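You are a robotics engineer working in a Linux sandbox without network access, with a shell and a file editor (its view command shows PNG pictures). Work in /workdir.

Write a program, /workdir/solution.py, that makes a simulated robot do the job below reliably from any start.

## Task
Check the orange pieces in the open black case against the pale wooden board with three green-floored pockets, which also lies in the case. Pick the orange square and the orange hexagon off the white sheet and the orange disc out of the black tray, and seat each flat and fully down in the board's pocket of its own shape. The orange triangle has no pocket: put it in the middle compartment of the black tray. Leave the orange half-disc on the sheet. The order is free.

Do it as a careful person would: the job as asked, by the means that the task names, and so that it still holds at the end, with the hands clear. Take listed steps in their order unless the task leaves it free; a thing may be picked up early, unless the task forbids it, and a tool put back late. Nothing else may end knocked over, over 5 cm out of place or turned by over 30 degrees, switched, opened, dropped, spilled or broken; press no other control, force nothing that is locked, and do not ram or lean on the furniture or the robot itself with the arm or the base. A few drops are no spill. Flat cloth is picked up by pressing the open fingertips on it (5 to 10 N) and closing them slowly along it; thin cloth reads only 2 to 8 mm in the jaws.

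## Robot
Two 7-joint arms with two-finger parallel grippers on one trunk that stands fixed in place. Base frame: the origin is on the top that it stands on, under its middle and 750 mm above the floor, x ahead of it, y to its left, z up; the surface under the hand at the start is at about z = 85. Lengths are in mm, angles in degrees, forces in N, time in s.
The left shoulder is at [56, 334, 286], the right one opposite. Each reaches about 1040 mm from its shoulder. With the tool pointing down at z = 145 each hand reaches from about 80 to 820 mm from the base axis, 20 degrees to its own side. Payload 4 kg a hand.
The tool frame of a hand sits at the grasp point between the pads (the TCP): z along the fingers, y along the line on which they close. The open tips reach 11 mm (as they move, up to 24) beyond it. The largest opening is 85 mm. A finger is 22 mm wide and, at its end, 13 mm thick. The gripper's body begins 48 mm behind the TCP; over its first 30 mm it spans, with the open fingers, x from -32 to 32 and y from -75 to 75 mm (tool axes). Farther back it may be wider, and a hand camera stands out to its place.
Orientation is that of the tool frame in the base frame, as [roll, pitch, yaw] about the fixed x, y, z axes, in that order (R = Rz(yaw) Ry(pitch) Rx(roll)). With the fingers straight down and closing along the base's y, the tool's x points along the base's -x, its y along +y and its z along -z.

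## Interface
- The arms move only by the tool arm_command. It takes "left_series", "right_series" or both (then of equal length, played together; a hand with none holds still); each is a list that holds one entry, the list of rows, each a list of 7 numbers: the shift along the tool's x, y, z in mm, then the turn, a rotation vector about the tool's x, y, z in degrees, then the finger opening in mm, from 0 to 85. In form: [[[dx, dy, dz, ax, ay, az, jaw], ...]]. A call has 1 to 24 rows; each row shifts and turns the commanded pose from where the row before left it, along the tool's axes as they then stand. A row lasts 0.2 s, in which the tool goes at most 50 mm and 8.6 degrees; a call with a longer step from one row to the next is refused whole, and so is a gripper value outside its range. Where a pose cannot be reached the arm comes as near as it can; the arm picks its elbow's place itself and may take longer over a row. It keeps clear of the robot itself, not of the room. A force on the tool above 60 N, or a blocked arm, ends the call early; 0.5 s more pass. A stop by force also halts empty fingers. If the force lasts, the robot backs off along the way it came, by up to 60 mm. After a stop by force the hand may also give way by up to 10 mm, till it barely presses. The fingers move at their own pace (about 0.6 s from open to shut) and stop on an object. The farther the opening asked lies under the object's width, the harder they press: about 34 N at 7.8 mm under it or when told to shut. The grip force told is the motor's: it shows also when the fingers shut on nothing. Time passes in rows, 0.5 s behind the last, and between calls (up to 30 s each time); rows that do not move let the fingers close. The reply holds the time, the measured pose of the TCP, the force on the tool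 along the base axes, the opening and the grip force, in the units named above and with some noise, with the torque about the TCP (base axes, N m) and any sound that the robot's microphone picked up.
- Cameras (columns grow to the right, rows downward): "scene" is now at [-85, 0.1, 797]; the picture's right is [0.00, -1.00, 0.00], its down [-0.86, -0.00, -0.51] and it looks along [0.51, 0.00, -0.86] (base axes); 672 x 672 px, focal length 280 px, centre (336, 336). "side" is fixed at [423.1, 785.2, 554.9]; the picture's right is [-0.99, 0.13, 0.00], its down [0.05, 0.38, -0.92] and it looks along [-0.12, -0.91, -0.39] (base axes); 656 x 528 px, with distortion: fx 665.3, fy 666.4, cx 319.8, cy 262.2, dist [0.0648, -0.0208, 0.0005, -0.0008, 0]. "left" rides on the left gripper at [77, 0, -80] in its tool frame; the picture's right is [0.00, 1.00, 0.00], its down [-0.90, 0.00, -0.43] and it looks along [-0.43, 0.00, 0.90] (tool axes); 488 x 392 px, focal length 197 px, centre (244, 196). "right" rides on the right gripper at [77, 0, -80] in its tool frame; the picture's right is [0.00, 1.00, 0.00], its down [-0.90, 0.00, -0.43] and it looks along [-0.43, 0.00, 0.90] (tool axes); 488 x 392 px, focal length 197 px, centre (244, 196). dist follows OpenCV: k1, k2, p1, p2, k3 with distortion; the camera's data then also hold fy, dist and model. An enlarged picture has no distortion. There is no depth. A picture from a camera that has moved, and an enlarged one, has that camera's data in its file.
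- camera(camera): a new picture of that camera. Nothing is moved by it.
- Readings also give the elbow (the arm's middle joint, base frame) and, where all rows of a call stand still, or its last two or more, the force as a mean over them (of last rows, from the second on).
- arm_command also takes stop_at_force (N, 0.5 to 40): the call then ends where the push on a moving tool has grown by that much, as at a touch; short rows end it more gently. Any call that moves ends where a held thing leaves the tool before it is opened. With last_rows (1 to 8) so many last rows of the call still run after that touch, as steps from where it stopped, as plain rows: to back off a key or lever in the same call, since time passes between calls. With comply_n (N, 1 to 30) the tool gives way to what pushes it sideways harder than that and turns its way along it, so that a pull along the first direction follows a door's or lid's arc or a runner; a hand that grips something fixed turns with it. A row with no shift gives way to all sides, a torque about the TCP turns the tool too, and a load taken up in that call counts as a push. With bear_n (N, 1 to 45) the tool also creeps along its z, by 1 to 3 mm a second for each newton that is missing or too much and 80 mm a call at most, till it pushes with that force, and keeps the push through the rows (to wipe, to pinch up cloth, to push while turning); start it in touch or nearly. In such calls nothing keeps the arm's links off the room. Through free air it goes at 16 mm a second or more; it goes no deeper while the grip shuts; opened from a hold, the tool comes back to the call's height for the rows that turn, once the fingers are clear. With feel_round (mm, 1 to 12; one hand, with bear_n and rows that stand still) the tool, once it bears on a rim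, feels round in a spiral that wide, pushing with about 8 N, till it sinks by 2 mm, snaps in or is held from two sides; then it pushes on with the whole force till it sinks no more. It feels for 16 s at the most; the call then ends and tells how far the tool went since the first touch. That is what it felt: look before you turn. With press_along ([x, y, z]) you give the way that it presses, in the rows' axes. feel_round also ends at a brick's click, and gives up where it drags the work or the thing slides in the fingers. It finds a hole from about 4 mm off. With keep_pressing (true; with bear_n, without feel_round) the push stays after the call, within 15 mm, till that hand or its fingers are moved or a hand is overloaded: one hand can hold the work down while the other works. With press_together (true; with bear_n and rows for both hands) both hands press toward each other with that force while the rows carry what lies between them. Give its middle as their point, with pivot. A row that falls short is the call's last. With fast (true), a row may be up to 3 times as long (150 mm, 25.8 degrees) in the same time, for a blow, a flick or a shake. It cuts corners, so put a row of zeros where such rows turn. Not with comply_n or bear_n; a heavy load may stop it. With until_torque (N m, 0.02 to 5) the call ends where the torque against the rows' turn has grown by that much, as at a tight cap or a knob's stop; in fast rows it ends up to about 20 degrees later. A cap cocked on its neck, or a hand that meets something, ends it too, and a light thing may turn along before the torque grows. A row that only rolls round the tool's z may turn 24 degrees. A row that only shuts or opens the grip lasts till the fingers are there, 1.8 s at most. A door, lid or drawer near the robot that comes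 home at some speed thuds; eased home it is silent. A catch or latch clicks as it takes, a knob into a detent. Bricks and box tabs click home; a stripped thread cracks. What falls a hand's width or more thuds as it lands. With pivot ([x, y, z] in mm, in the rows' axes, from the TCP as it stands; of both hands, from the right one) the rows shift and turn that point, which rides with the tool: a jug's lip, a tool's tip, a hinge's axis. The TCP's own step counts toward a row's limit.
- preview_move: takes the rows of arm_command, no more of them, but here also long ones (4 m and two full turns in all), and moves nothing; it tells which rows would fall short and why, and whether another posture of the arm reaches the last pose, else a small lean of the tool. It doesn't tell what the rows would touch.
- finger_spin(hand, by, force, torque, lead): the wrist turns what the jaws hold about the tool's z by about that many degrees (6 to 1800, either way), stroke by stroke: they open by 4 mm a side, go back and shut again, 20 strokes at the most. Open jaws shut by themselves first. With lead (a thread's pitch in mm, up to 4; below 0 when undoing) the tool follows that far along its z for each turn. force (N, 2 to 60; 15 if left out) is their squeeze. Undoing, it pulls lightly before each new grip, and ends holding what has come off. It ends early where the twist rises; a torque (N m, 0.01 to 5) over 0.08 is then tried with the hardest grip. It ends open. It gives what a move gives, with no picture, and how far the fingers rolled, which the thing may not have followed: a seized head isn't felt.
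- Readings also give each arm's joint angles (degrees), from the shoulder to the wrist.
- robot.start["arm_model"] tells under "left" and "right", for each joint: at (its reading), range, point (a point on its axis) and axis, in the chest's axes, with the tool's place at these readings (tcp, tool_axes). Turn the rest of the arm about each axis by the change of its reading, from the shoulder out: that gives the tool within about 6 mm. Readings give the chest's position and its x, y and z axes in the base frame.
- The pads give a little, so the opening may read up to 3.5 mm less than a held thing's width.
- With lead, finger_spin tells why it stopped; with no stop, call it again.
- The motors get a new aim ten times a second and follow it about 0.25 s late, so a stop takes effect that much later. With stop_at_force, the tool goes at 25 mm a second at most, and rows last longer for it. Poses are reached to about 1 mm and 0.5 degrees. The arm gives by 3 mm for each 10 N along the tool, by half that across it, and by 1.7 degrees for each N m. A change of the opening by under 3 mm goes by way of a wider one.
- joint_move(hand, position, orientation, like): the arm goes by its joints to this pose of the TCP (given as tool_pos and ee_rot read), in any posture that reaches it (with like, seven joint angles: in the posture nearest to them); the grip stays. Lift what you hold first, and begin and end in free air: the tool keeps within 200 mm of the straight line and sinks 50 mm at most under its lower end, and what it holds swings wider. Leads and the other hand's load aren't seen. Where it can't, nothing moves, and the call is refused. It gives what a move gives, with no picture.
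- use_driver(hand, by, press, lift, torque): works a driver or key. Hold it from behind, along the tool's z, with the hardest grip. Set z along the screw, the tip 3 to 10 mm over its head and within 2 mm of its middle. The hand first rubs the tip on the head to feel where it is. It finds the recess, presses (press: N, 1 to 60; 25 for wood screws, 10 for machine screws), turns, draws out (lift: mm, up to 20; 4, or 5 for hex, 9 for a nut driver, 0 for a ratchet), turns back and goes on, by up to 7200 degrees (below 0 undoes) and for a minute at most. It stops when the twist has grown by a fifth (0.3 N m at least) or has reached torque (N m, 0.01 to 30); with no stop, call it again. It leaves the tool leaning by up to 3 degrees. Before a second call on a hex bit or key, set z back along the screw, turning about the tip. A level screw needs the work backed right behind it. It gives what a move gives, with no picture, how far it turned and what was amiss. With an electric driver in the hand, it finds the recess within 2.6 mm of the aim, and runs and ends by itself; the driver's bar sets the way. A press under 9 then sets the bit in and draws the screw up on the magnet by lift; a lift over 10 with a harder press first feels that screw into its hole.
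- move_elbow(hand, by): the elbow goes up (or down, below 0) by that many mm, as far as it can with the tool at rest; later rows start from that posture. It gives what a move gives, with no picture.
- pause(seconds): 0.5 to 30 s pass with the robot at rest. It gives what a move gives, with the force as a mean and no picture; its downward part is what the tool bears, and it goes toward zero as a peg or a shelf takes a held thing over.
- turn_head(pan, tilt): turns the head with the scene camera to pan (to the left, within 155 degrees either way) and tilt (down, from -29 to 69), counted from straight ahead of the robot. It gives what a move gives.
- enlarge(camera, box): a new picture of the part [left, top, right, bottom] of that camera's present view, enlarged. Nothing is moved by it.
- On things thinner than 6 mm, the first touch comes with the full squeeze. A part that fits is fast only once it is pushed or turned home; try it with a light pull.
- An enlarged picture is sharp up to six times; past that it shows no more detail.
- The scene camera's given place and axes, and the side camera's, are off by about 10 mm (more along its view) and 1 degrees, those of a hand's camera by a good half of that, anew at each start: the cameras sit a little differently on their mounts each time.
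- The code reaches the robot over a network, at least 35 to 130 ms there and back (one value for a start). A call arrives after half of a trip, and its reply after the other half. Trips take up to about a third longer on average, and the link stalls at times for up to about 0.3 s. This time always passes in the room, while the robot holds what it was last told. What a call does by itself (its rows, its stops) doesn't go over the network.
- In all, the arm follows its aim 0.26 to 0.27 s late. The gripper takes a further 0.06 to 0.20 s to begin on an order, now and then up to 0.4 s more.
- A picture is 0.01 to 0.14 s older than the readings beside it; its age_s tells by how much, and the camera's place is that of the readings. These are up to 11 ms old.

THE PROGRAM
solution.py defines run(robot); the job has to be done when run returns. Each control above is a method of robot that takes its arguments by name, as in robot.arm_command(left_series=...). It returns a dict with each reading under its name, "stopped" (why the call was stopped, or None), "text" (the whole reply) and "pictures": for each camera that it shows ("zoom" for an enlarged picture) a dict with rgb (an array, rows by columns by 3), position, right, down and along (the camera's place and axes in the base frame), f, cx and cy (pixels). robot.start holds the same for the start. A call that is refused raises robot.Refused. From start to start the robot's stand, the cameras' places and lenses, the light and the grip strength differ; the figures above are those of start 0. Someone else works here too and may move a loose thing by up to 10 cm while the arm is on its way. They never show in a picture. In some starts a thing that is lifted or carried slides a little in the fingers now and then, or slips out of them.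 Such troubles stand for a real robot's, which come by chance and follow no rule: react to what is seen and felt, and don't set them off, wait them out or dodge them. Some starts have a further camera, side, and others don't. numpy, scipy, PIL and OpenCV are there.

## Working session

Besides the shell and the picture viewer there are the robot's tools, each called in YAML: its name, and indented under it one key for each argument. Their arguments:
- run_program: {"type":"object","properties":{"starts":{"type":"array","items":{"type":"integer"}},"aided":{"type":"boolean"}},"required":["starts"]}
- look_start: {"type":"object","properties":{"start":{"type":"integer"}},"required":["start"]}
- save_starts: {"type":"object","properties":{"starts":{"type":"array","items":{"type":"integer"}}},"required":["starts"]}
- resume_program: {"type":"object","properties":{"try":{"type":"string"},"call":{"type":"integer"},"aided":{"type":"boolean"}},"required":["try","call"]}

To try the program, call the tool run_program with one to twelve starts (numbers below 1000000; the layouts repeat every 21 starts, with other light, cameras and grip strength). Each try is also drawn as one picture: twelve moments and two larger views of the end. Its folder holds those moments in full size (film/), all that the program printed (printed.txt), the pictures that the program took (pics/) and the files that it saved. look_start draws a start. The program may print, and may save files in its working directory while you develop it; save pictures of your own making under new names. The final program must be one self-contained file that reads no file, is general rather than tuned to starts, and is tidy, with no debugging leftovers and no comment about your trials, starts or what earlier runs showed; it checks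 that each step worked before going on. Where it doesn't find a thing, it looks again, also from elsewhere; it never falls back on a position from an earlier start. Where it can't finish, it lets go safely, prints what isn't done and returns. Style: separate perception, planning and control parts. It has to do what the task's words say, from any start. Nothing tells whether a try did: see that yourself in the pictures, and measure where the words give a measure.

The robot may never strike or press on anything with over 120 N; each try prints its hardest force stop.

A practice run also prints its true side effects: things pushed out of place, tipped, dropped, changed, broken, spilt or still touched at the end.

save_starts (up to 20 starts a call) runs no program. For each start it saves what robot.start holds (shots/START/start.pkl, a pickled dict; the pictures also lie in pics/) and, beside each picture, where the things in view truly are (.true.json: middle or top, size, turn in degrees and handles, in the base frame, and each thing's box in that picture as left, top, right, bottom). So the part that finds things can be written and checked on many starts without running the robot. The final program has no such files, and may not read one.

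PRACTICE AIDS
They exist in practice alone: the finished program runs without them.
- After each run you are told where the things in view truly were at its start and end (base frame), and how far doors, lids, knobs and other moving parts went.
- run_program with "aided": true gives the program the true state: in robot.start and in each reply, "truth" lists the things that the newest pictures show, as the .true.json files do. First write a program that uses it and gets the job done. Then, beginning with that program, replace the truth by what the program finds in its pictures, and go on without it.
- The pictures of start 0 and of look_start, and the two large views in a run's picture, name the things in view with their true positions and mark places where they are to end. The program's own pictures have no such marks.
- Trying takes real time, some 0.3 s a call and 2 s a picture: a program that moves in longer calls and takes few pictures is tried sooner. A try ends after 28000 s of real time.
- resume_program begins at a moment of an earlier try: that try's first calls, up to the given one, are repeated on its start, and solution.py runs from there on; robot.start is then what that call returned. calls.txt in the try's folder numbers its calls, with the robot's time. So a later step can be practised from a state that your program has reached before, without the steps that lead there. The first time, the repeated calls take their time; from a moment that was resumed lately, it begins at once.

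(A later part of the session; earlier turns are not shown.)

View /workdir/m1.png

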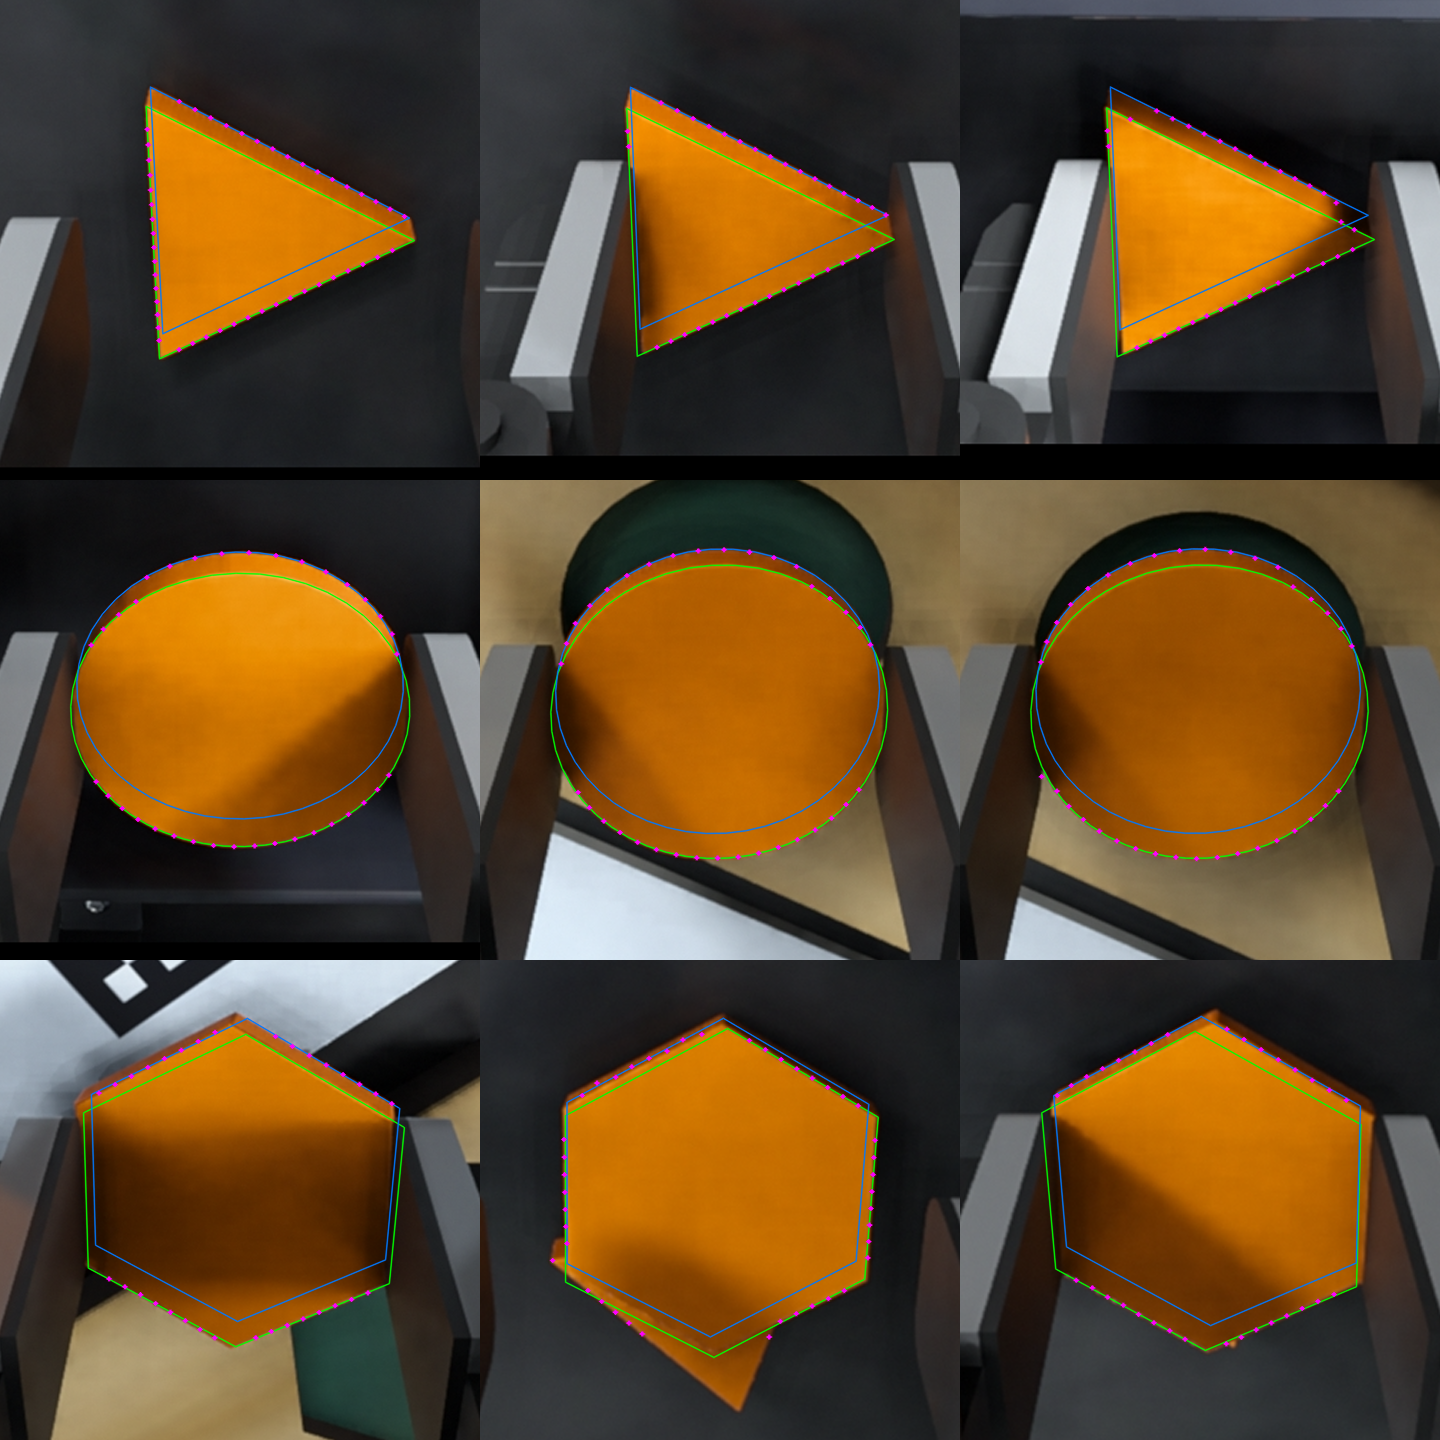

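```bash
cd /workdir && wc -l src/* && cat src/a_geometry.py
```

```text
  264 src/a_geometry.py
  378 src/b_perception.py
  514 src/c_planning.py
  117 src/d_control.py
  334 src/e_job.py
 1607 total
"""Sort the orange pieces of a vision-trainer case with the left arm.

The square, the hexagon and the disc go into the pockets of the wooden board, the triangle goes
into the middle compartment of the tray, and the half-disc stays on the sheet.

The parts of the program: geometry, the equipment's dimensions, perception, planning, control,
and the job that ties them together. Lengths are in mm, angles in degrees, forces in N.
"""
import heapq
import itertools
from dataclasses import dataclass, field, replace

import cv2
import numpy as np
from scipy.spatial.transform import Rotation

# ==================================================================================================
# Geometry
# ==================================================================================================

UP = np.array([0.0, 0.0, 1.0])


def rotation(vector):
    """The matrix of a rotation vector."""
    return cv2.Rodrigues(np.radians(np.array(vector, float)))[0]


def rotation_vector(matrix):
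    return Rotation.from_matrix(matrix).as_rotvec(degrees=True)


def direction(angle):
    """The level unit vector at this angle from the x axis."""
    return np.array([np.cos(np.radians(angle)), np.sin(np.radians(angle)), 0.0])


def wrap(angle, period=360.0):
    return (angle + period / 2) % period - period / 2


def level_distance(a, b):
    return float(np.hypot(a[0] - b[0], a[1] - b[1]))


class Pose:
    """A frame: its origin and its axes (as columns) in the parent frame."""

    def __init__(self, at, axes=np.eye(3)):
        self.at = np.array(at, float)
        self.axes = np.array(axes, float)

    @classmethod
    def level(cls, at, yaw=0.0):
        return cls(at, rotation(UP * yaw))

    @property
    def yaw(self):
        return float(np.degrees(np.arctan2(self.axes[1, 0], self.axes[0, 0])))

    @property
    def tilt(self):
        return float(np.degrees(np.arccos(np.clip(abs(self.axes[2, 2]), 0, 1))))

    def place(self, points):
        return np.asarray(points, float) @ self.axes.T + self.at

    def local(self, points):
        return (np.asarray(points, float) - self.at) @ self.axes

    def inverse(self):
        return Pose(-self.at @ self.axes, self.axes.T)

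    def nudged(self, change):
        """Shifted by change[:3] and turned about its origin by change[3:6], in the parent's axes."""
        return Pose(self.at + change[:3], rotation(change[3:6]) @ self.axes)

    def __matmul__(self, other):
        return Pose(self.place(other.at), self.axes @ other.axes)


class Outline:
    """A convex polygon, given by its corners in anticlockwise order."""

    def __init__(self, corners):
        self.corners = np.array(corners, float)
        self.sides = np.roll(self.corners, -1, axis=0) - self.corners
        self.lengths = np.linalg.norm(self.sides, axis=1)
        self.normals = self.sides[:, ::-1] * [1, -1] / self.lengths[:, None]
        self.offsets = (self.normals * self.corners).sum(axis=1)
        self.radius = float(np.linalg.norm(self.corners, axis=1).max())

    @classmethod
    def regular(cls, count, apothem):
        """A regular polygon with one side facing along x."""
        angles = (np.arange(count) + 0.5) * 2 * np.pi / count
        return cls(np.c_[np.cos(angles), np.sin(angles)] * apothem / np.cos(np.pi / count))

    @classmethod
    def box(cls, x0, x1, y0, y1):
        return cls([(x0, y0), (x1, y0), (x1, y1), (x0, y1)])

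    @classmethod
    def rectangle(cls, length, width):
        return cls.box(-length / 2, length / 2, -width / 2, width / 2)

    @classmethod
    def half_round(cls, radius):
        angles = np.linspace(-np.pi / 2, np.pi / 2, 25)
        return cls(np.c_[np.cos(angles) - 0.5, np.sin(angles)] * radius)

    def shifted(self, x, y):
        return Outline(self.corners + [x, y])

    def frame(self, margin):
        """The corners (z = 0) of a box round the outline."""
        low, high = self.corners.min(axis=0) - margin, self.corners.max(axis=0) + margin
        return np.array([(x, y, 0) for x in (low[0], high[0]) for y in (low[1], high[1])])

    def distance(self, points):
        """Signed distance of points from the outline, negative inside."""
        return (points[..., :2] @ self.normals.T - self.offsets).max(axis=-1)

    def ring(self, z=0.0):
        """The corners as points at this height."""
        return np.c_[self.corners, np.full(len(self.corners), z)]

    def rim(self, spacing):
        """Points along the outline (z = 0) with their outward normals, clear of sharp corners."""
        points, normals = [], []
        for corner, side, length, normal in zip(self.corners, self.sides, self.lengths, self.normals):
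            count = max(1, round((length - 6) / spacing))
            margin = 3 / length if count > 1 else 0.5
            for share in np.linspace(margin, 1 - margin, count):
                points.append([*(corner + share * side), 0])
                normals.append([*normal, 0])
        return np.array(points), np.array(normals)


@dataclass
class Prism:
    """A solid: an outline drawn out from z = low to z = high in its own frame."""
    pose: Pose
    outline: Outline
    low: float
    high: float

    @classmethod
    def rod(cls, start, end, radius):
        span = np.subtract(end, start)
        length = np.linalg.norm(span)
        axes = Rotation.align_vectors([span / length], [UP])[0].as_matrix()
        return cls(Pose(start, axes), Outline.regular(12, radius), 0.0, length)

    def carried_by(self, frame):
        return replace(self, pose=frame @ self.pose)

    def distance(self, points):
        local = self.pose.local(points)
        across = self.outline.distance(local)
        along = np.maximum(self.low - local[..., 2], local[..., 2] - self.high)
        outside = np.hypot(np.maximum(across, 0), np.maximum(along, 0))
        return outside + np.minimum(np.maximum(across, along), 0)


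# ==================================================================================================
# The equipment: shapes and sizes. Where each thing lies comes from the pictures.
# ==================================================================================================

@dataclass(frozen=True)
class Kind:
    """A kind of piece. It looks the same after a turn by `period` (0: after any turn)."""
    name: str
    outline: Outline = field(compare=False)
    period: float
    pocket: Outline = field(default=None, compare=False)
    pocket_y: float = 0.0


SQUARE = Kind("square", Outline.regular(4, 20.5), 90, Outline.regular(4, 22.45), 70)
DISC = Kind("disc", Outline.regular(48, 20.5), 0, Outline.regular(48, 22.4), 0)
HEXAGON = Kind("hexagon", Outline.regular(6, 19.0), 60, Outline.regular(6, 20.8), -70)
TRIANGLE = Kind("triangle", Outline.regular(3, 10.7), 120)
HALF_DISC = Kind("half-disc", Outline.half_round(21.5), 360)
KINDS = (SQUARE, HEXAGON, DISC, TRIANGLE, HALF_DISC)
TO_MOVE = (SQUARE, HEXAGON, DISC, TRIANGLE)
THICKNESS = 5.0

# The frame of a piece, the board, the sheet or the tray lies in the middle of its top.
DECK_Z = 85.0
SHEET, SHEET_HEIGHT = Outline.rectangle(235, 230), 3.0
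BOARD, BOARD_HEIGHT, POCKET_DEPTH = Outline.rectangle(80, 210), 9.7, 3.7
POCKETS = {kind: kind.pocket.shifted(0, kind.pocket_y) for kind in KINDS if kind.pocket}
TRAY, TRAY_HEIGHT, TRAY_DEPTH = Outline.rectangle(94, 224), 32.0, 29.0
COMPARTMENTS = [Outline.rectangle(88, 71.4).shifted(0, y) for y in (-73.8, 0, 73.8)]
TRAY_WALLS = ([Outline.rectangle(3, 224).shifted(x, 0) for x in (-45.5, 45.5)]
              + [Outline.rectangle(94, 2.6).shifted(0, y) for y in (-110.7, -36.9, 36.9, 110.7)])


def _upright(outline, low, high):
    return Prism(Pose((0, 0, 0)), outline, low, high)


def _column(x, y, radius, low, high):
    return _upright(Outline.regular(16, radius).shifted(x, y), low, high)


# The fixed parts of the case, in the frame of the sheet.
CASE_INSIDE = Outline.box(-214, 221, -190, 360)
BEHIND_SHEET = Outline.box(115, 221, -190, 145)                       # where the tray has room
_CABLE = [(60, -25, 429), (60, -31, 404), (50, -47, 346), (44, -57, 322), (36, -80, 292),
          (28, -112, 263), (5, -140, 230)]
TALL_PARTS = [
    _column(0, 0, 46, 393, 410),                                      # ring light
    _column(0, 0, 16, 385, 393),                                      # lens
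    _upright(Outline.box(-30, 60, -28, 28), 410, 500),                # camera
    _upright(Outline.box(-15, 15, -150, 0), 394, 480),                # its brackets
    _column(0, -150, 25, -3, 480),                                    # post, with foot and clamp
    _column(22, -173, 25, 250, 330),                                  # dimmer
    *(Prism.rod(a, b, 4) for a, b in zip(_CABLE, _CABLE[1:])),        # the camera's cable
    Prism(Pose((230, 0, 19), rotation((0, 14, 0))), Outline.box(8, 80, -195, 365), -20, 450),  # lid
    *(Prism(Pose((230, 0, 19), rotation((0, 14, 0))), Outline.box(0, 80, *span), low, 450)
      for span, low in (((-195, -170), -20), ((340, 365), -20), ((-195, 365), 425))),  # its rim
]
LOW_PARTS = [
    _upright(Outline.box(-235, -214, -205, 375), -90, 20),            # walls
    _upright(Outline.box(221, 250, -205, 375), -90, 31),
    _upright(Outline.box(-235, 250, -205, -188), -90, 20),
    _upright(Outline.box(-235, 250, 358, 375), -90, 20),
    _upright(Outline.box(90, 192, 143, 295), -3, 36),                 # controller and its plug
    _upright(Outline.box(-50, 60, 250, 400), -3, 45),                 # leads
    _column(-161, -146, 20, -3, 30),                                  # stop button
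    _upright(Outline.box(10, 221, -190, -128), -3, 45),               # cables of the post
]

PAD_HALF_WIDTH, FINGER_THICKNESS = 11.0, 13.5
TIP_COUNT = 30


def tip_reach(gap):
    """How far the fingertips reach beyond the TCP."""
    return float(np.interp(gap, [0, 32.5, 41.2, 48.4, 55, 70.5, 85.5],
                           [23.9, 23.3, 22.3, 21.2, 19.85, 16.25, 10.7]))


def tip_depth(gap, lean):
    """How far the lowest corner of the fingertips lies below the TCP."""
    lean = np.radians(lean)
    return tip_reach(gap) * np.cos(lean) + PAD_HALF_WIDTH * abs(np.sin(lean))


def finger_points(gap):
    """Points on the fingers, in the tool's frame; the first TIP_COUNT lie on their ends."""
    sections = [(0, (0, 0.5, 1)), (9, (0, 1)), (19, (0, 1)), (29, (0, 1.2)), (40, (0, 1, 2)),
                (52, (1, 2.4)), (75, (2.4,))]
    return np.array([(x, side * (gap / 2 + out * FINGER_THICKNESS), tip_reach(gap) - back)
                     for back, outs in sections for out in outs for side in (-1, 1)
                     for x in np.linspace(-PAD_HALF_WIDTH, PAD_HALF_WIDTH, 5)])


# The hand above the fingers, with its cameras, as balls (x, y, z, radius) in the tool's frame.
HAND_BALLS = np.array([*((0, 0, z, 46) for z in range(-95, -290, -35)), (0, -35, -75, 30),
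                       (0, 35, -75, 30), (85, 0, -88, 24), (-50, 0, -100, 26), (62, -20, -165, 32),
                       (62, 20, -165, 32)], float)
```

```bash
cd /workdir && cat src/b_perception.py
```

```text
# ==================================================================================================
# Perception
# ==================================================================================================

EDGE_NOISE, EDGE_TOLERANCE = 0.5, 0.45


def _hue_and_saturation(rgb):
    hsv = cv2.cvtColor(rgb, cv2.COLOR_RGB2HSV)
    return hsv[..., 0], hsv[..., 1], hsv[..., 2]


def is_orange(rgb):
    hue, saturation, value = _hue_and_saturation(rgb)
    return (hue > 15) & (hue < 50) & (saturation > 0.66) & (value > 45)


def is_wood(rgb):
    hue, saturation, value = _hue_and_saturation(rgb)
    return (hue > 20) & (hue < 62) & (saturation > 0.17) & (saturation < 0.66) & (value > 55)


def is_white(rgb):
    _, _, value = _hue_and_saturation(rgb)
    return (value > 0.55 * np.percentile(value, 95)) & ~is_wood(rgb)


class Picture:
    """A picture with its camera. `mount` corrects the camera's place, axes and focal length."""

    def __init__(self, shot, mount=np.zeros(7)):
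        self.rgb = cv2.GaussianBlur(shot["rgb"].astype(np.float32), (0, 0), 0.6)
        given = Pose(shot["position"], np.array([shot["right"], shot["down"], shot["along"]]).T)
        self.camera = given @ Pose(mount[:3], rotation(mount[3:6]))
        self.focal = shot["f"] * (1 + mount[6] / 100)
        self.centre = np.array([shot["cx"], shot["cy"]]) - 0.5
        self.size = np.array(self.rgb.shape[1::-1])
        self.covered = np.zeros(self.rgb.shape[:2], np.uint8)

    def cover(self, points):
        """Marks the convex body with these corners as being in the way."""
        cv2.fillConvexPoly(self.covered, cv2.convexHull(np.round(self.pixels(points)).astype(np.int32)), 1)

    def pixels(self, points):
        local = self.camera.local(points)
        return self.centre + self.focal * local[..., :2] / np.maximum(local[..., 2:], 1e-3)

    def pixel_size(self, point):
        return float(np.linalg.norm(point - self.camera.at) / self.focal)

    def shows(self, points):
        pixels = self.pixels(points)
        return ((pixels >= 0) & (pixels <= self.size - 1)).all(axis=-1)

    def shows_freely(self, points):
        columns, rows = np.clip(self.pixels(points), 0, self.size - 1).round().astype(int).T
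        return self.shows(points) & (self.covered[rows, columns] == 0)

    def colours(self, points):
        """The colours at a 2-D array of points."""
        pixels = np.clip(self.pixels(points), -9, 9999).astype(np.float32)
        return cv2.remap(self.rgb, pixels, None, cv2.INTER_LINEAR)


class PlanView:
    """A picture redrawn true to scale on the xy plane of a frame, out to `reach` from its origin."""

    def __init__(self, picture, plane, reach, step):
        ticks = np.arange(-round(reach / step), round(reach / step) + 1) * step
        self.plane, self.step = plane, step
        self.points = plane.place(np.dstack([*np.meshgrid(ticks, ticks), np.zeros((len(ticks),) * 2)]))
        self.rgb = picture.colours(self.points)
        self.seen = picture.shows(self.points)

    def _best_fit(self, evidence, stencil, distance, radius, yaws):
        """The pose in the plane at which a stencil, drawn from a shape's signed distance, scores highest."""
        half = int(radius / self.step) + 1
        evidence = np.atleast_3d(evidence) * self.seen[..., None]
        evidence = np.pad(evidence.astype(np.float32), [(half, half), (half, half), (0, 0)])
        ticks = np.arange(-half, half + 1) * self.step
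        grid = np.stack(np.meshgrid(ticks, ticks), -1)
        best = (None, -np.inf)
        for yaw in yaws:
            weights = stencil(distance(grid @ rotation(UP * yaw)[:2, :2])).astype(np.float32)
            _, score, _, (column, row) = cv2.minMaxLoc(cv2.matchTemplate(evidence, weights, cv2.TM_CCORR))
            if score > best[1]:
                best = (Pose(self.points[row, column], self.plane.axes @ rotation(UP * yaw)), score)
        return best

    def match_colour(self, colour, distance, radius, bands, yaws):
        """Where a shape has this colour in a band inside its edge and lacks it in a band outside.

        Gives the pose and a score, which is 1 for a perfect fit.
        """
        def stencil(depth):
            inner, outer = (depth <= 0) & (depth > -bands[0]), (depth > 0) & (depth < bands[1])
            return (inner / inner.sum() - outer / outer.sum()) / 2

        return self._best_fit(2.0 * colour(self.rgb) - 1, stencil, distance, radius + bands[1], yaws)

    def match_shade(self, distance, radius, yaws):
        """Where it gets lighter, however faintly, on leaving a shape. Gives the pose and a score."""
        shade = np.log(cv2.GaussianBlur(self.rgb.mean(axis=2), (0, 0), 0.8) + 8)
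        rise = np.dstack(np.gradient(shade, self.step))
        rise /= np.linalg.norm(rise, axis=2, keepdims=True) + 0.04

        def stencil(depth):
            band = np.exp(-(depth / self.step) ** 2)
            return np.dstack(np.gradient(depth, self.step)) * (band / band.sum())[..., None]

        return self._best_fit(rise, stencil, distance, radius + 3, yaws)


@dataclass
class Face:
    """The flat top of a thing: its edges, its colour, and how deep its sides of that colour are."""
    points: np.ndarray
    normals: np.ndarray
    distance: callable
    colour: callable
    channel: tuple
    depth: float = 0.0


def _board_distance(points):
    pockets = np.min([pocket.distance(points) for pocket in POCKETS.values()], axis=0)
    return np.maximum(BOARD.distance(points), -pockets)


def _compartment_distance(points):
    return np.min([compartment.distance(points) for compartment in COMPARTMENTS], axis=0)


def _board_face():
    points, normals = zip(*(pocket.rim(4) for pocket in POCKETS.values()))
    return Face(np.vstack(points), -np.vstack(normals), _board_distance, is_wood, (1, 0, 0))


BOARD_FACE = _board_face()
SHEET_FACE = Face(*SHEET.rim(8), SHEET.distance, is_white, (0, 0, 1))
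PIECE_FACES = {kind: Face(*kind.outline.rim(2), kind.outline.distance, is_orange, (1, 0, -1), THICKNESS)
               for kind in KINDS}


def find_edges(picture, face, pose, reach):
    """Pixels at which the face ends, sought within `reach` of where `pose` puts its edges."""
    sight = pose.local(picture.camera.at) - face.points
    side_widths = np.clip(face.depth * (sight * face.normals).sum(axis=1) / sight[:, 2], 0, 8)
    step = min(reach / 15, picture.pixel_size(pose.at) / 2)
    width = int(max(2.5 * picture.pixel_size(pose.at), 0.5) / step)  # a fall takes a few pixels
    steps = np.arange(-reach - 1, reach + 0.5 + side_widths.max(), step)
    tracks = pose.place(face.points[:, None] + face.normals[:, None] * steps[:, None])
    colours = picture.colours(tracks)
    profile = cv2.blur(colours @ np.float32(face.channel), (3, 1))
    earlier = profile[:, np.maximum(np.arange(len(steps)) - width, 0)]
    fallen = (profile < 0.78 * earlier) & (steps < reach + 0.5 + side_widths[:, None])
    first = fallen.argmax(axis=1)
    usable = (picture.shows(tracks).all(axis=1) & picture.shows_freely(pose.place(face.points))
              & (first > 2) & face.colour(colours[:, :4].mean(axis=1, keepdims=True))[:, 0])
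    near = np.abs(np.arange(1, len(steps)) - first[:, None]) <= width
    fall = (np.maximum(-np.diff(profile, axis=1), 0) ** 2 * near)[usable]
    middles = (tracks[usable, 1:] + tracks[usable, :-1]) / 2
    return picture.pixels((middles * fall[..., None]).sum(axis=1) / fall.sum(axis=1, keepdims=True))


def edge_errors(camera, rays, face, pose, bias=0.0):
    """How far from the face's edge each ray (in the camera's axes) passes. Where a side shows,
    the edge that was found may be the side's upper or its lower one."""
    origin, rays = pose.local(camera.at), rays @ camera.axes.T @ pose.axes
    upper = face.distance(origin - rays * origin[2] / rays[:, 2:]) - bias
    if not face.depth:
        return upper
    lower = face.distance(origin - rays * (origin[2] + face.depth) / rays[:, 2:]) - bias
    return np.where((lower < upper) & (np.abs(lower) < np.abs(upper)), lower, upper)


def _rays(picture, pixels, zoom=1.0):
    return np.c_[(pixels - picture.centre) / (picture.focal * zoom), np.ones(len(pixels))]


def adjust(errors, values, spread, scale, rounds=6):
    """Values that make the errors small, heedless of errors far beyond `scale`, and that stay
    within about `spread` of zero where the errors say little."""
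    for _ in range(rounds):
        now = errors(values)
        slopes = np.array([errors(values + step) - now for step in np.diag(spread) / 1000]).T * 1000
        weights = 1 / (1 + (now / scale) ** 2) ** 2 / EDGE_NOISE ** 2
        normal = slopes.T * weights @ slopes + np.eye(len(values))
        values = values - spread * np.linalg.solve(normal, slopes.T * weights @ now + values / spread)
    return values


def fit_face(pictures, face, pose, height=1.0, tilt=0.05, reaches=(4, 2, 1)):
    """Refine a face's pose on its edges; its height and tilt are known to about the given amounts.

    Gives the pose and, as its support, the share of the edges that agree with it.
    """
    spread = np.array([20, 20, height, tilt, tilt, 20, 0.3])
    pixel = [p.pixel_size(pose.at) for p in pictures]
    change, support = np.zeros(7), 0.0
    for reach in reaches:
        rays = [_rays(p, find_edges(p, face, pose.nudged(change), reach)) for p in pictures]
        if sum(map(len, rays)) < 12:
            return pose, 0.0

        def errors(trial):
            """The last value allows for blur, which moves all edges in or out by part of a pixel."""
            moved = pose.nudged(trial)
            return np.concatenate([edge_errors(p.camera, r, face, moved, trial[6] * size)
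                                   for p, r, size in zip(pictures, rays, pixel)])

        change = adjust(errors, change, spread, 0.6 * reach)
        in_view = [max(p.shows_freely(pose.nudged(change).place(face.points)).mean(), 0.55) for p in pictures]
        support = np.sum(np.abs(errors(change)) < EDGE_TOLERANCE) / (len(face.points) * sum(in_view))
    return pose.nudged(change), float(support)


def find_sheet(picture, near, reach):
    """The white sheet's rough pose, or None. Its frame is also that of the case."""
    view = PlanView(picture, Pose([*near[:2], DECK_Z + SHEET_HEIGHT]), reach + SHEET.radius, 3.0)
    pose, score = view.match_colour(is_white, SHEET.distance, SHEET.radius, (20, 12), np.arange(-44, 45, 2))
    return pose if score > 0.5 else None


def find_board(picture, near, reach):
    """The board's rough pose, from its colour and its pockets, or None."""
    view = PlanView(picture, Pose([*near[:2], DECK_Z + BOARD_HEIGHT]), reach + BOARD.radius, 3.0)
    pose, score = view.match_colour(is_wood, BOARD.distance, BOARD.radius, (14, 8), np.arange(-90, 90, 4))
    if score < 0.35:
        return None
    yaws = np.add.outer([0, 180], np.arange(-3, 4, 1.5)).ravel()
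    view = PlanView(picture, pose, BOARD.radius + 10, 1.5)
    return view.match_colour(is_wood, _board_distance, BOARD.radius, (5, 5), yaws)[0]


def find_tray(picture, near, reach):
    """The tray's pose, from its rim, which is lighter than the walls below it, or None."""
    view = PlanView(picture, near, reach + TRAY.radius, 1.2)
    pose, _ = view.match_shade(_compartment_distance, TRAY.radius, np.arange(-15, 16))
    view = PlanView(picture, pose, TRAY.radius, 0.7)
    pose, score = view.match_shade(_compartment_distance, TRAY.radius, np.arange(-2, 3) / 3)
    return pose if score > 0.45 and picture.shows(pose.place(TRAY.ring())).all() else None


def orange_patches(picture, near, reach):
    """The orange patches of a piece's size on the level of `near`: their middles and half widths."""
    view = PlanView(picture, Pose(near), reach, 1.5)
    _, _, stats, middles = cv2.connectedComponentsWithStats(is_orange(view.rgb).astype(np.uint8))
    return [(view.points[round(row), round(column)], max(width, height) * view.step / 2)
            for (_, _, width, height, area), (column, row) in zip(stats[1:], middles[1:])
            if 120 < area * view.step ** 2 < 6000]


def _match_piece(picture, kind, plane, reach):
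    view = PlanView(picture, plane, reach, 0.8)
    return view.match_colour(is_orange, kind.outline.distance, kind.outline.radius, (6, 3),
                             np.arange(0, kind.period or 1, 6))


def fit_piece(pictures, kind, pose):
    """A piece's pose from all the pictures that show it well: the pose, its support, their number."""
    face = PIECE_FACES[kind]
    good = [p for p in pictures if p.shows(pose.at) and fit_face([p], face, pose, 2, 3)[1] > 0.55]
    if not good:
        return pose, 0.0, 0
    return *fit_face(good, face, pose, 5, 8 if len(good) > 1 else 3, (4, 3, 2, 1)), len(good)


def find_pieces(pictures, near, reach):
    """The pieces that lie about level, as {kind: pose}, and the patches that none of them explains."""
    found, patches = {}, []
    for picture in pictures[::-1]:
        for middle, size in orange_patches(picture, near, reach):
            patches.append(middle)
            known = [kind for kind, (pose, support, _) in found.items() if support > 0.8]
            if size < 28 and any(level_distance(middle, found[kind][0].at) < 8 for kind in known):
                continue
            for kind in set(KINDS) - set(known):
                pose, score = _match_piece(picture, kind, Pose(middle), size + 12)
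                fit = fit_piece(pictures, kind, pose) if score > 0.55 else (pose, 0, 0)
                if fit[1] > found.get(kind, (None, 0.6))[1]:
                    found[kind] = fit
    pieces = {kind: pose for kind, (pose, support, _) in found.items()
              if not any(level_distance(pose.at, other.at) < 14 and abs(pose.at[2] - other.at[2]) < 3.5
                         and rival > support for other, rival, _ in found.values())}
    return pieces, [middle for middle in patches
                    if all(level_distance(middle, pose.at) > 14 for pose in pieces.values())]


def find_leaning_piece(pictures, kind, near):
    """A piece at any tilt, from two or more pictures of the patch at `near`, or None."""
    crossings, sums = np.zeros((3, 3)), np.zeros(3)
    for picture in pictures:
        patches = orange_patches(picture, near, 60)
        if patches:
            line = min((middle for middle, _ in patches), key=lambda m: level_distance(m, near)) - picture.camera.at
            across = np.eye(3) - np.outer(line, line) / (line @ line)
            crossings, sums = crossings + across, sums + across @ picture.camera.at
    middle = np.linalg.solve(crossings + 1e-4 * np.eye(3), sums + 1e-4 * near)
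    planes = [Pose(middle, rotation(direction(axis) * tilt))
              for tilt in (12, 25, 40, 55, 70) for axis in range(0, 360, 30)]
    matches = [[_match_piece(picture, kind, plane, 34) for picture in pictures] for plane in planes]
    matches.sort(key=lambda pair: -sum(score for _, score in pair))
    fits = [fit_face(pictures, PIECE_FACES[kind], max(pair, key=lambda match: match[1])[0], 8, 15, (5, 4, 3, 2, 1))
            for pair in matches[:8]]
    pose, support = max(fits, key=lambda fit: fit[1])
    return pose if support > 0.5 else None


def calibrate(shots, board):
    """Adjust the hand camera's mount and the board's pose until all pictures agree on the pockets.

    Gives the mount, the board's pose and each picture's share of agreeing edges.
    """
    given = [Picture(shot) for shot in shots]
    fits = [fit_face([picture], BOARD_FACE, find_board(picture, board.at, 40) or board, 20, 3, (5, 3, 1.5))
            for picture in given]
    if sum(support > 0.4 for _, support in fits) < 3:
        return np.zeros(7), board, [0.0] * len(shots)
    edges = [find_edges(picture, BOARD_FACE, pose, 1.5) for picture, (pose, _) in zip(given, fits)]
    marks = BOARD.rim(100)[0]

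    def rough_errors(trial):
        mount, pose = Pose(trial[:3], rotation(trial[3:6])), board.nudged(trial[7:])
        return np.concatenate([(p.camera @ mount).local(pose.place(marks)) - p.camera.local(seen.place(marks))
                               for p, (seen, support) in zip(given, fits) if support > 0.4]).ravel()

    def errors(trial):
        mount, pose = Pose(trial[:3], rotation(trial[3:6])), board.nudged(trial[7:])
        return [edge_errors(p.camera @ mount, _rays(p, pixels, 1 + trial[6] / 100), BOARD_FACE, pose)
                for p, pixels in zip(given, edges)]

    spread, values = np.array([10, 10, 10, 2, 2, 2, 0.3, 50, 50, 4, 0.03, 0.03, 20]), np.zeros(13)
    for scale in (100, 5):
        values = adjust(rough_errors, values, spread, scale, 3)
    for scale in (2, 0.6):
        values = adjust(lambda trial: np.concatenate(errors(trial)), values, spread, scale, 4)
    supports = [np.sum(np.abs(e) < EDGE_TOLERANCE) / len(BOARD_FACE.points) for e in errors(values)]
    return values[:7], board.nudged(values[7:]), supports


def reading_offset(shots, tools):
    """By how much the hand camera's given places lie off the frame of the tool's readings."""
    terms = np.vstack([np.c_[tool.axes, np.eye(3)] for tool in tools] + [[0, 0, 0, 0, 0, 0.5]])
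    spans = [shot["position"] - tool.at for shot, tool in zip(shots, tools)]
    return np.linalg.lstsq(terms, np.concatenate([*spans, [0]]), rcond=None)[0][3:]


class Cameras:
    """Takes pictures, and corrects those of the hand camera."""

    def __init__(self, robot, tool):
        self.robot = robot
        self.whole = Picture(robot.start["pictures"]["left"])
        self.in_tool = tool.inverse() @ self.whole.camera
        self.mount, self.offset = np.zeros(7), np.zeros(3)

    def scene(self):
        return Picture(self.robot.camera(camera="scene")["pictures"]["scene"])

    def hand_shot(self, tool, points):
        """What the hand camera sees of these points, as large as they fit."""
        self.whole.camera = tool @ self.in_tool @ Pose(self.mount[:3], rotation(self.mount[3:6]))
        pixels, size = np.clip(self.whole.pixels(points), 0, self.whole.size), self.whole.size
        extent = size * np.clip(np.max(np.ptp(pixels, axis=0) / size), 1 / 6, 1)
        corner = np.clip((pixels.min(axis=0) + pixels.max(axis=0) - extent) / 2, 0, size - extent)
        box = [int(round(edge)) for edge in (*corner, *(corner + extent))]
        return self.robot.enlarge(camera="left", box=box)["pictures"]["zoom"]

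    def corrected(self, shot, tool, gap):
        """A hand camera's shot as a picture in which the fingers are marked."""
        picture = Picture({**shot, "position": shot["position"] - self.offset}, self.mount)
        fingers = finger_points(gap - 2)
        for side in (-1, 1):
            picture.cover(tool.place(fingers[fingers[:, 1] * side > 0]))
        return picture
```

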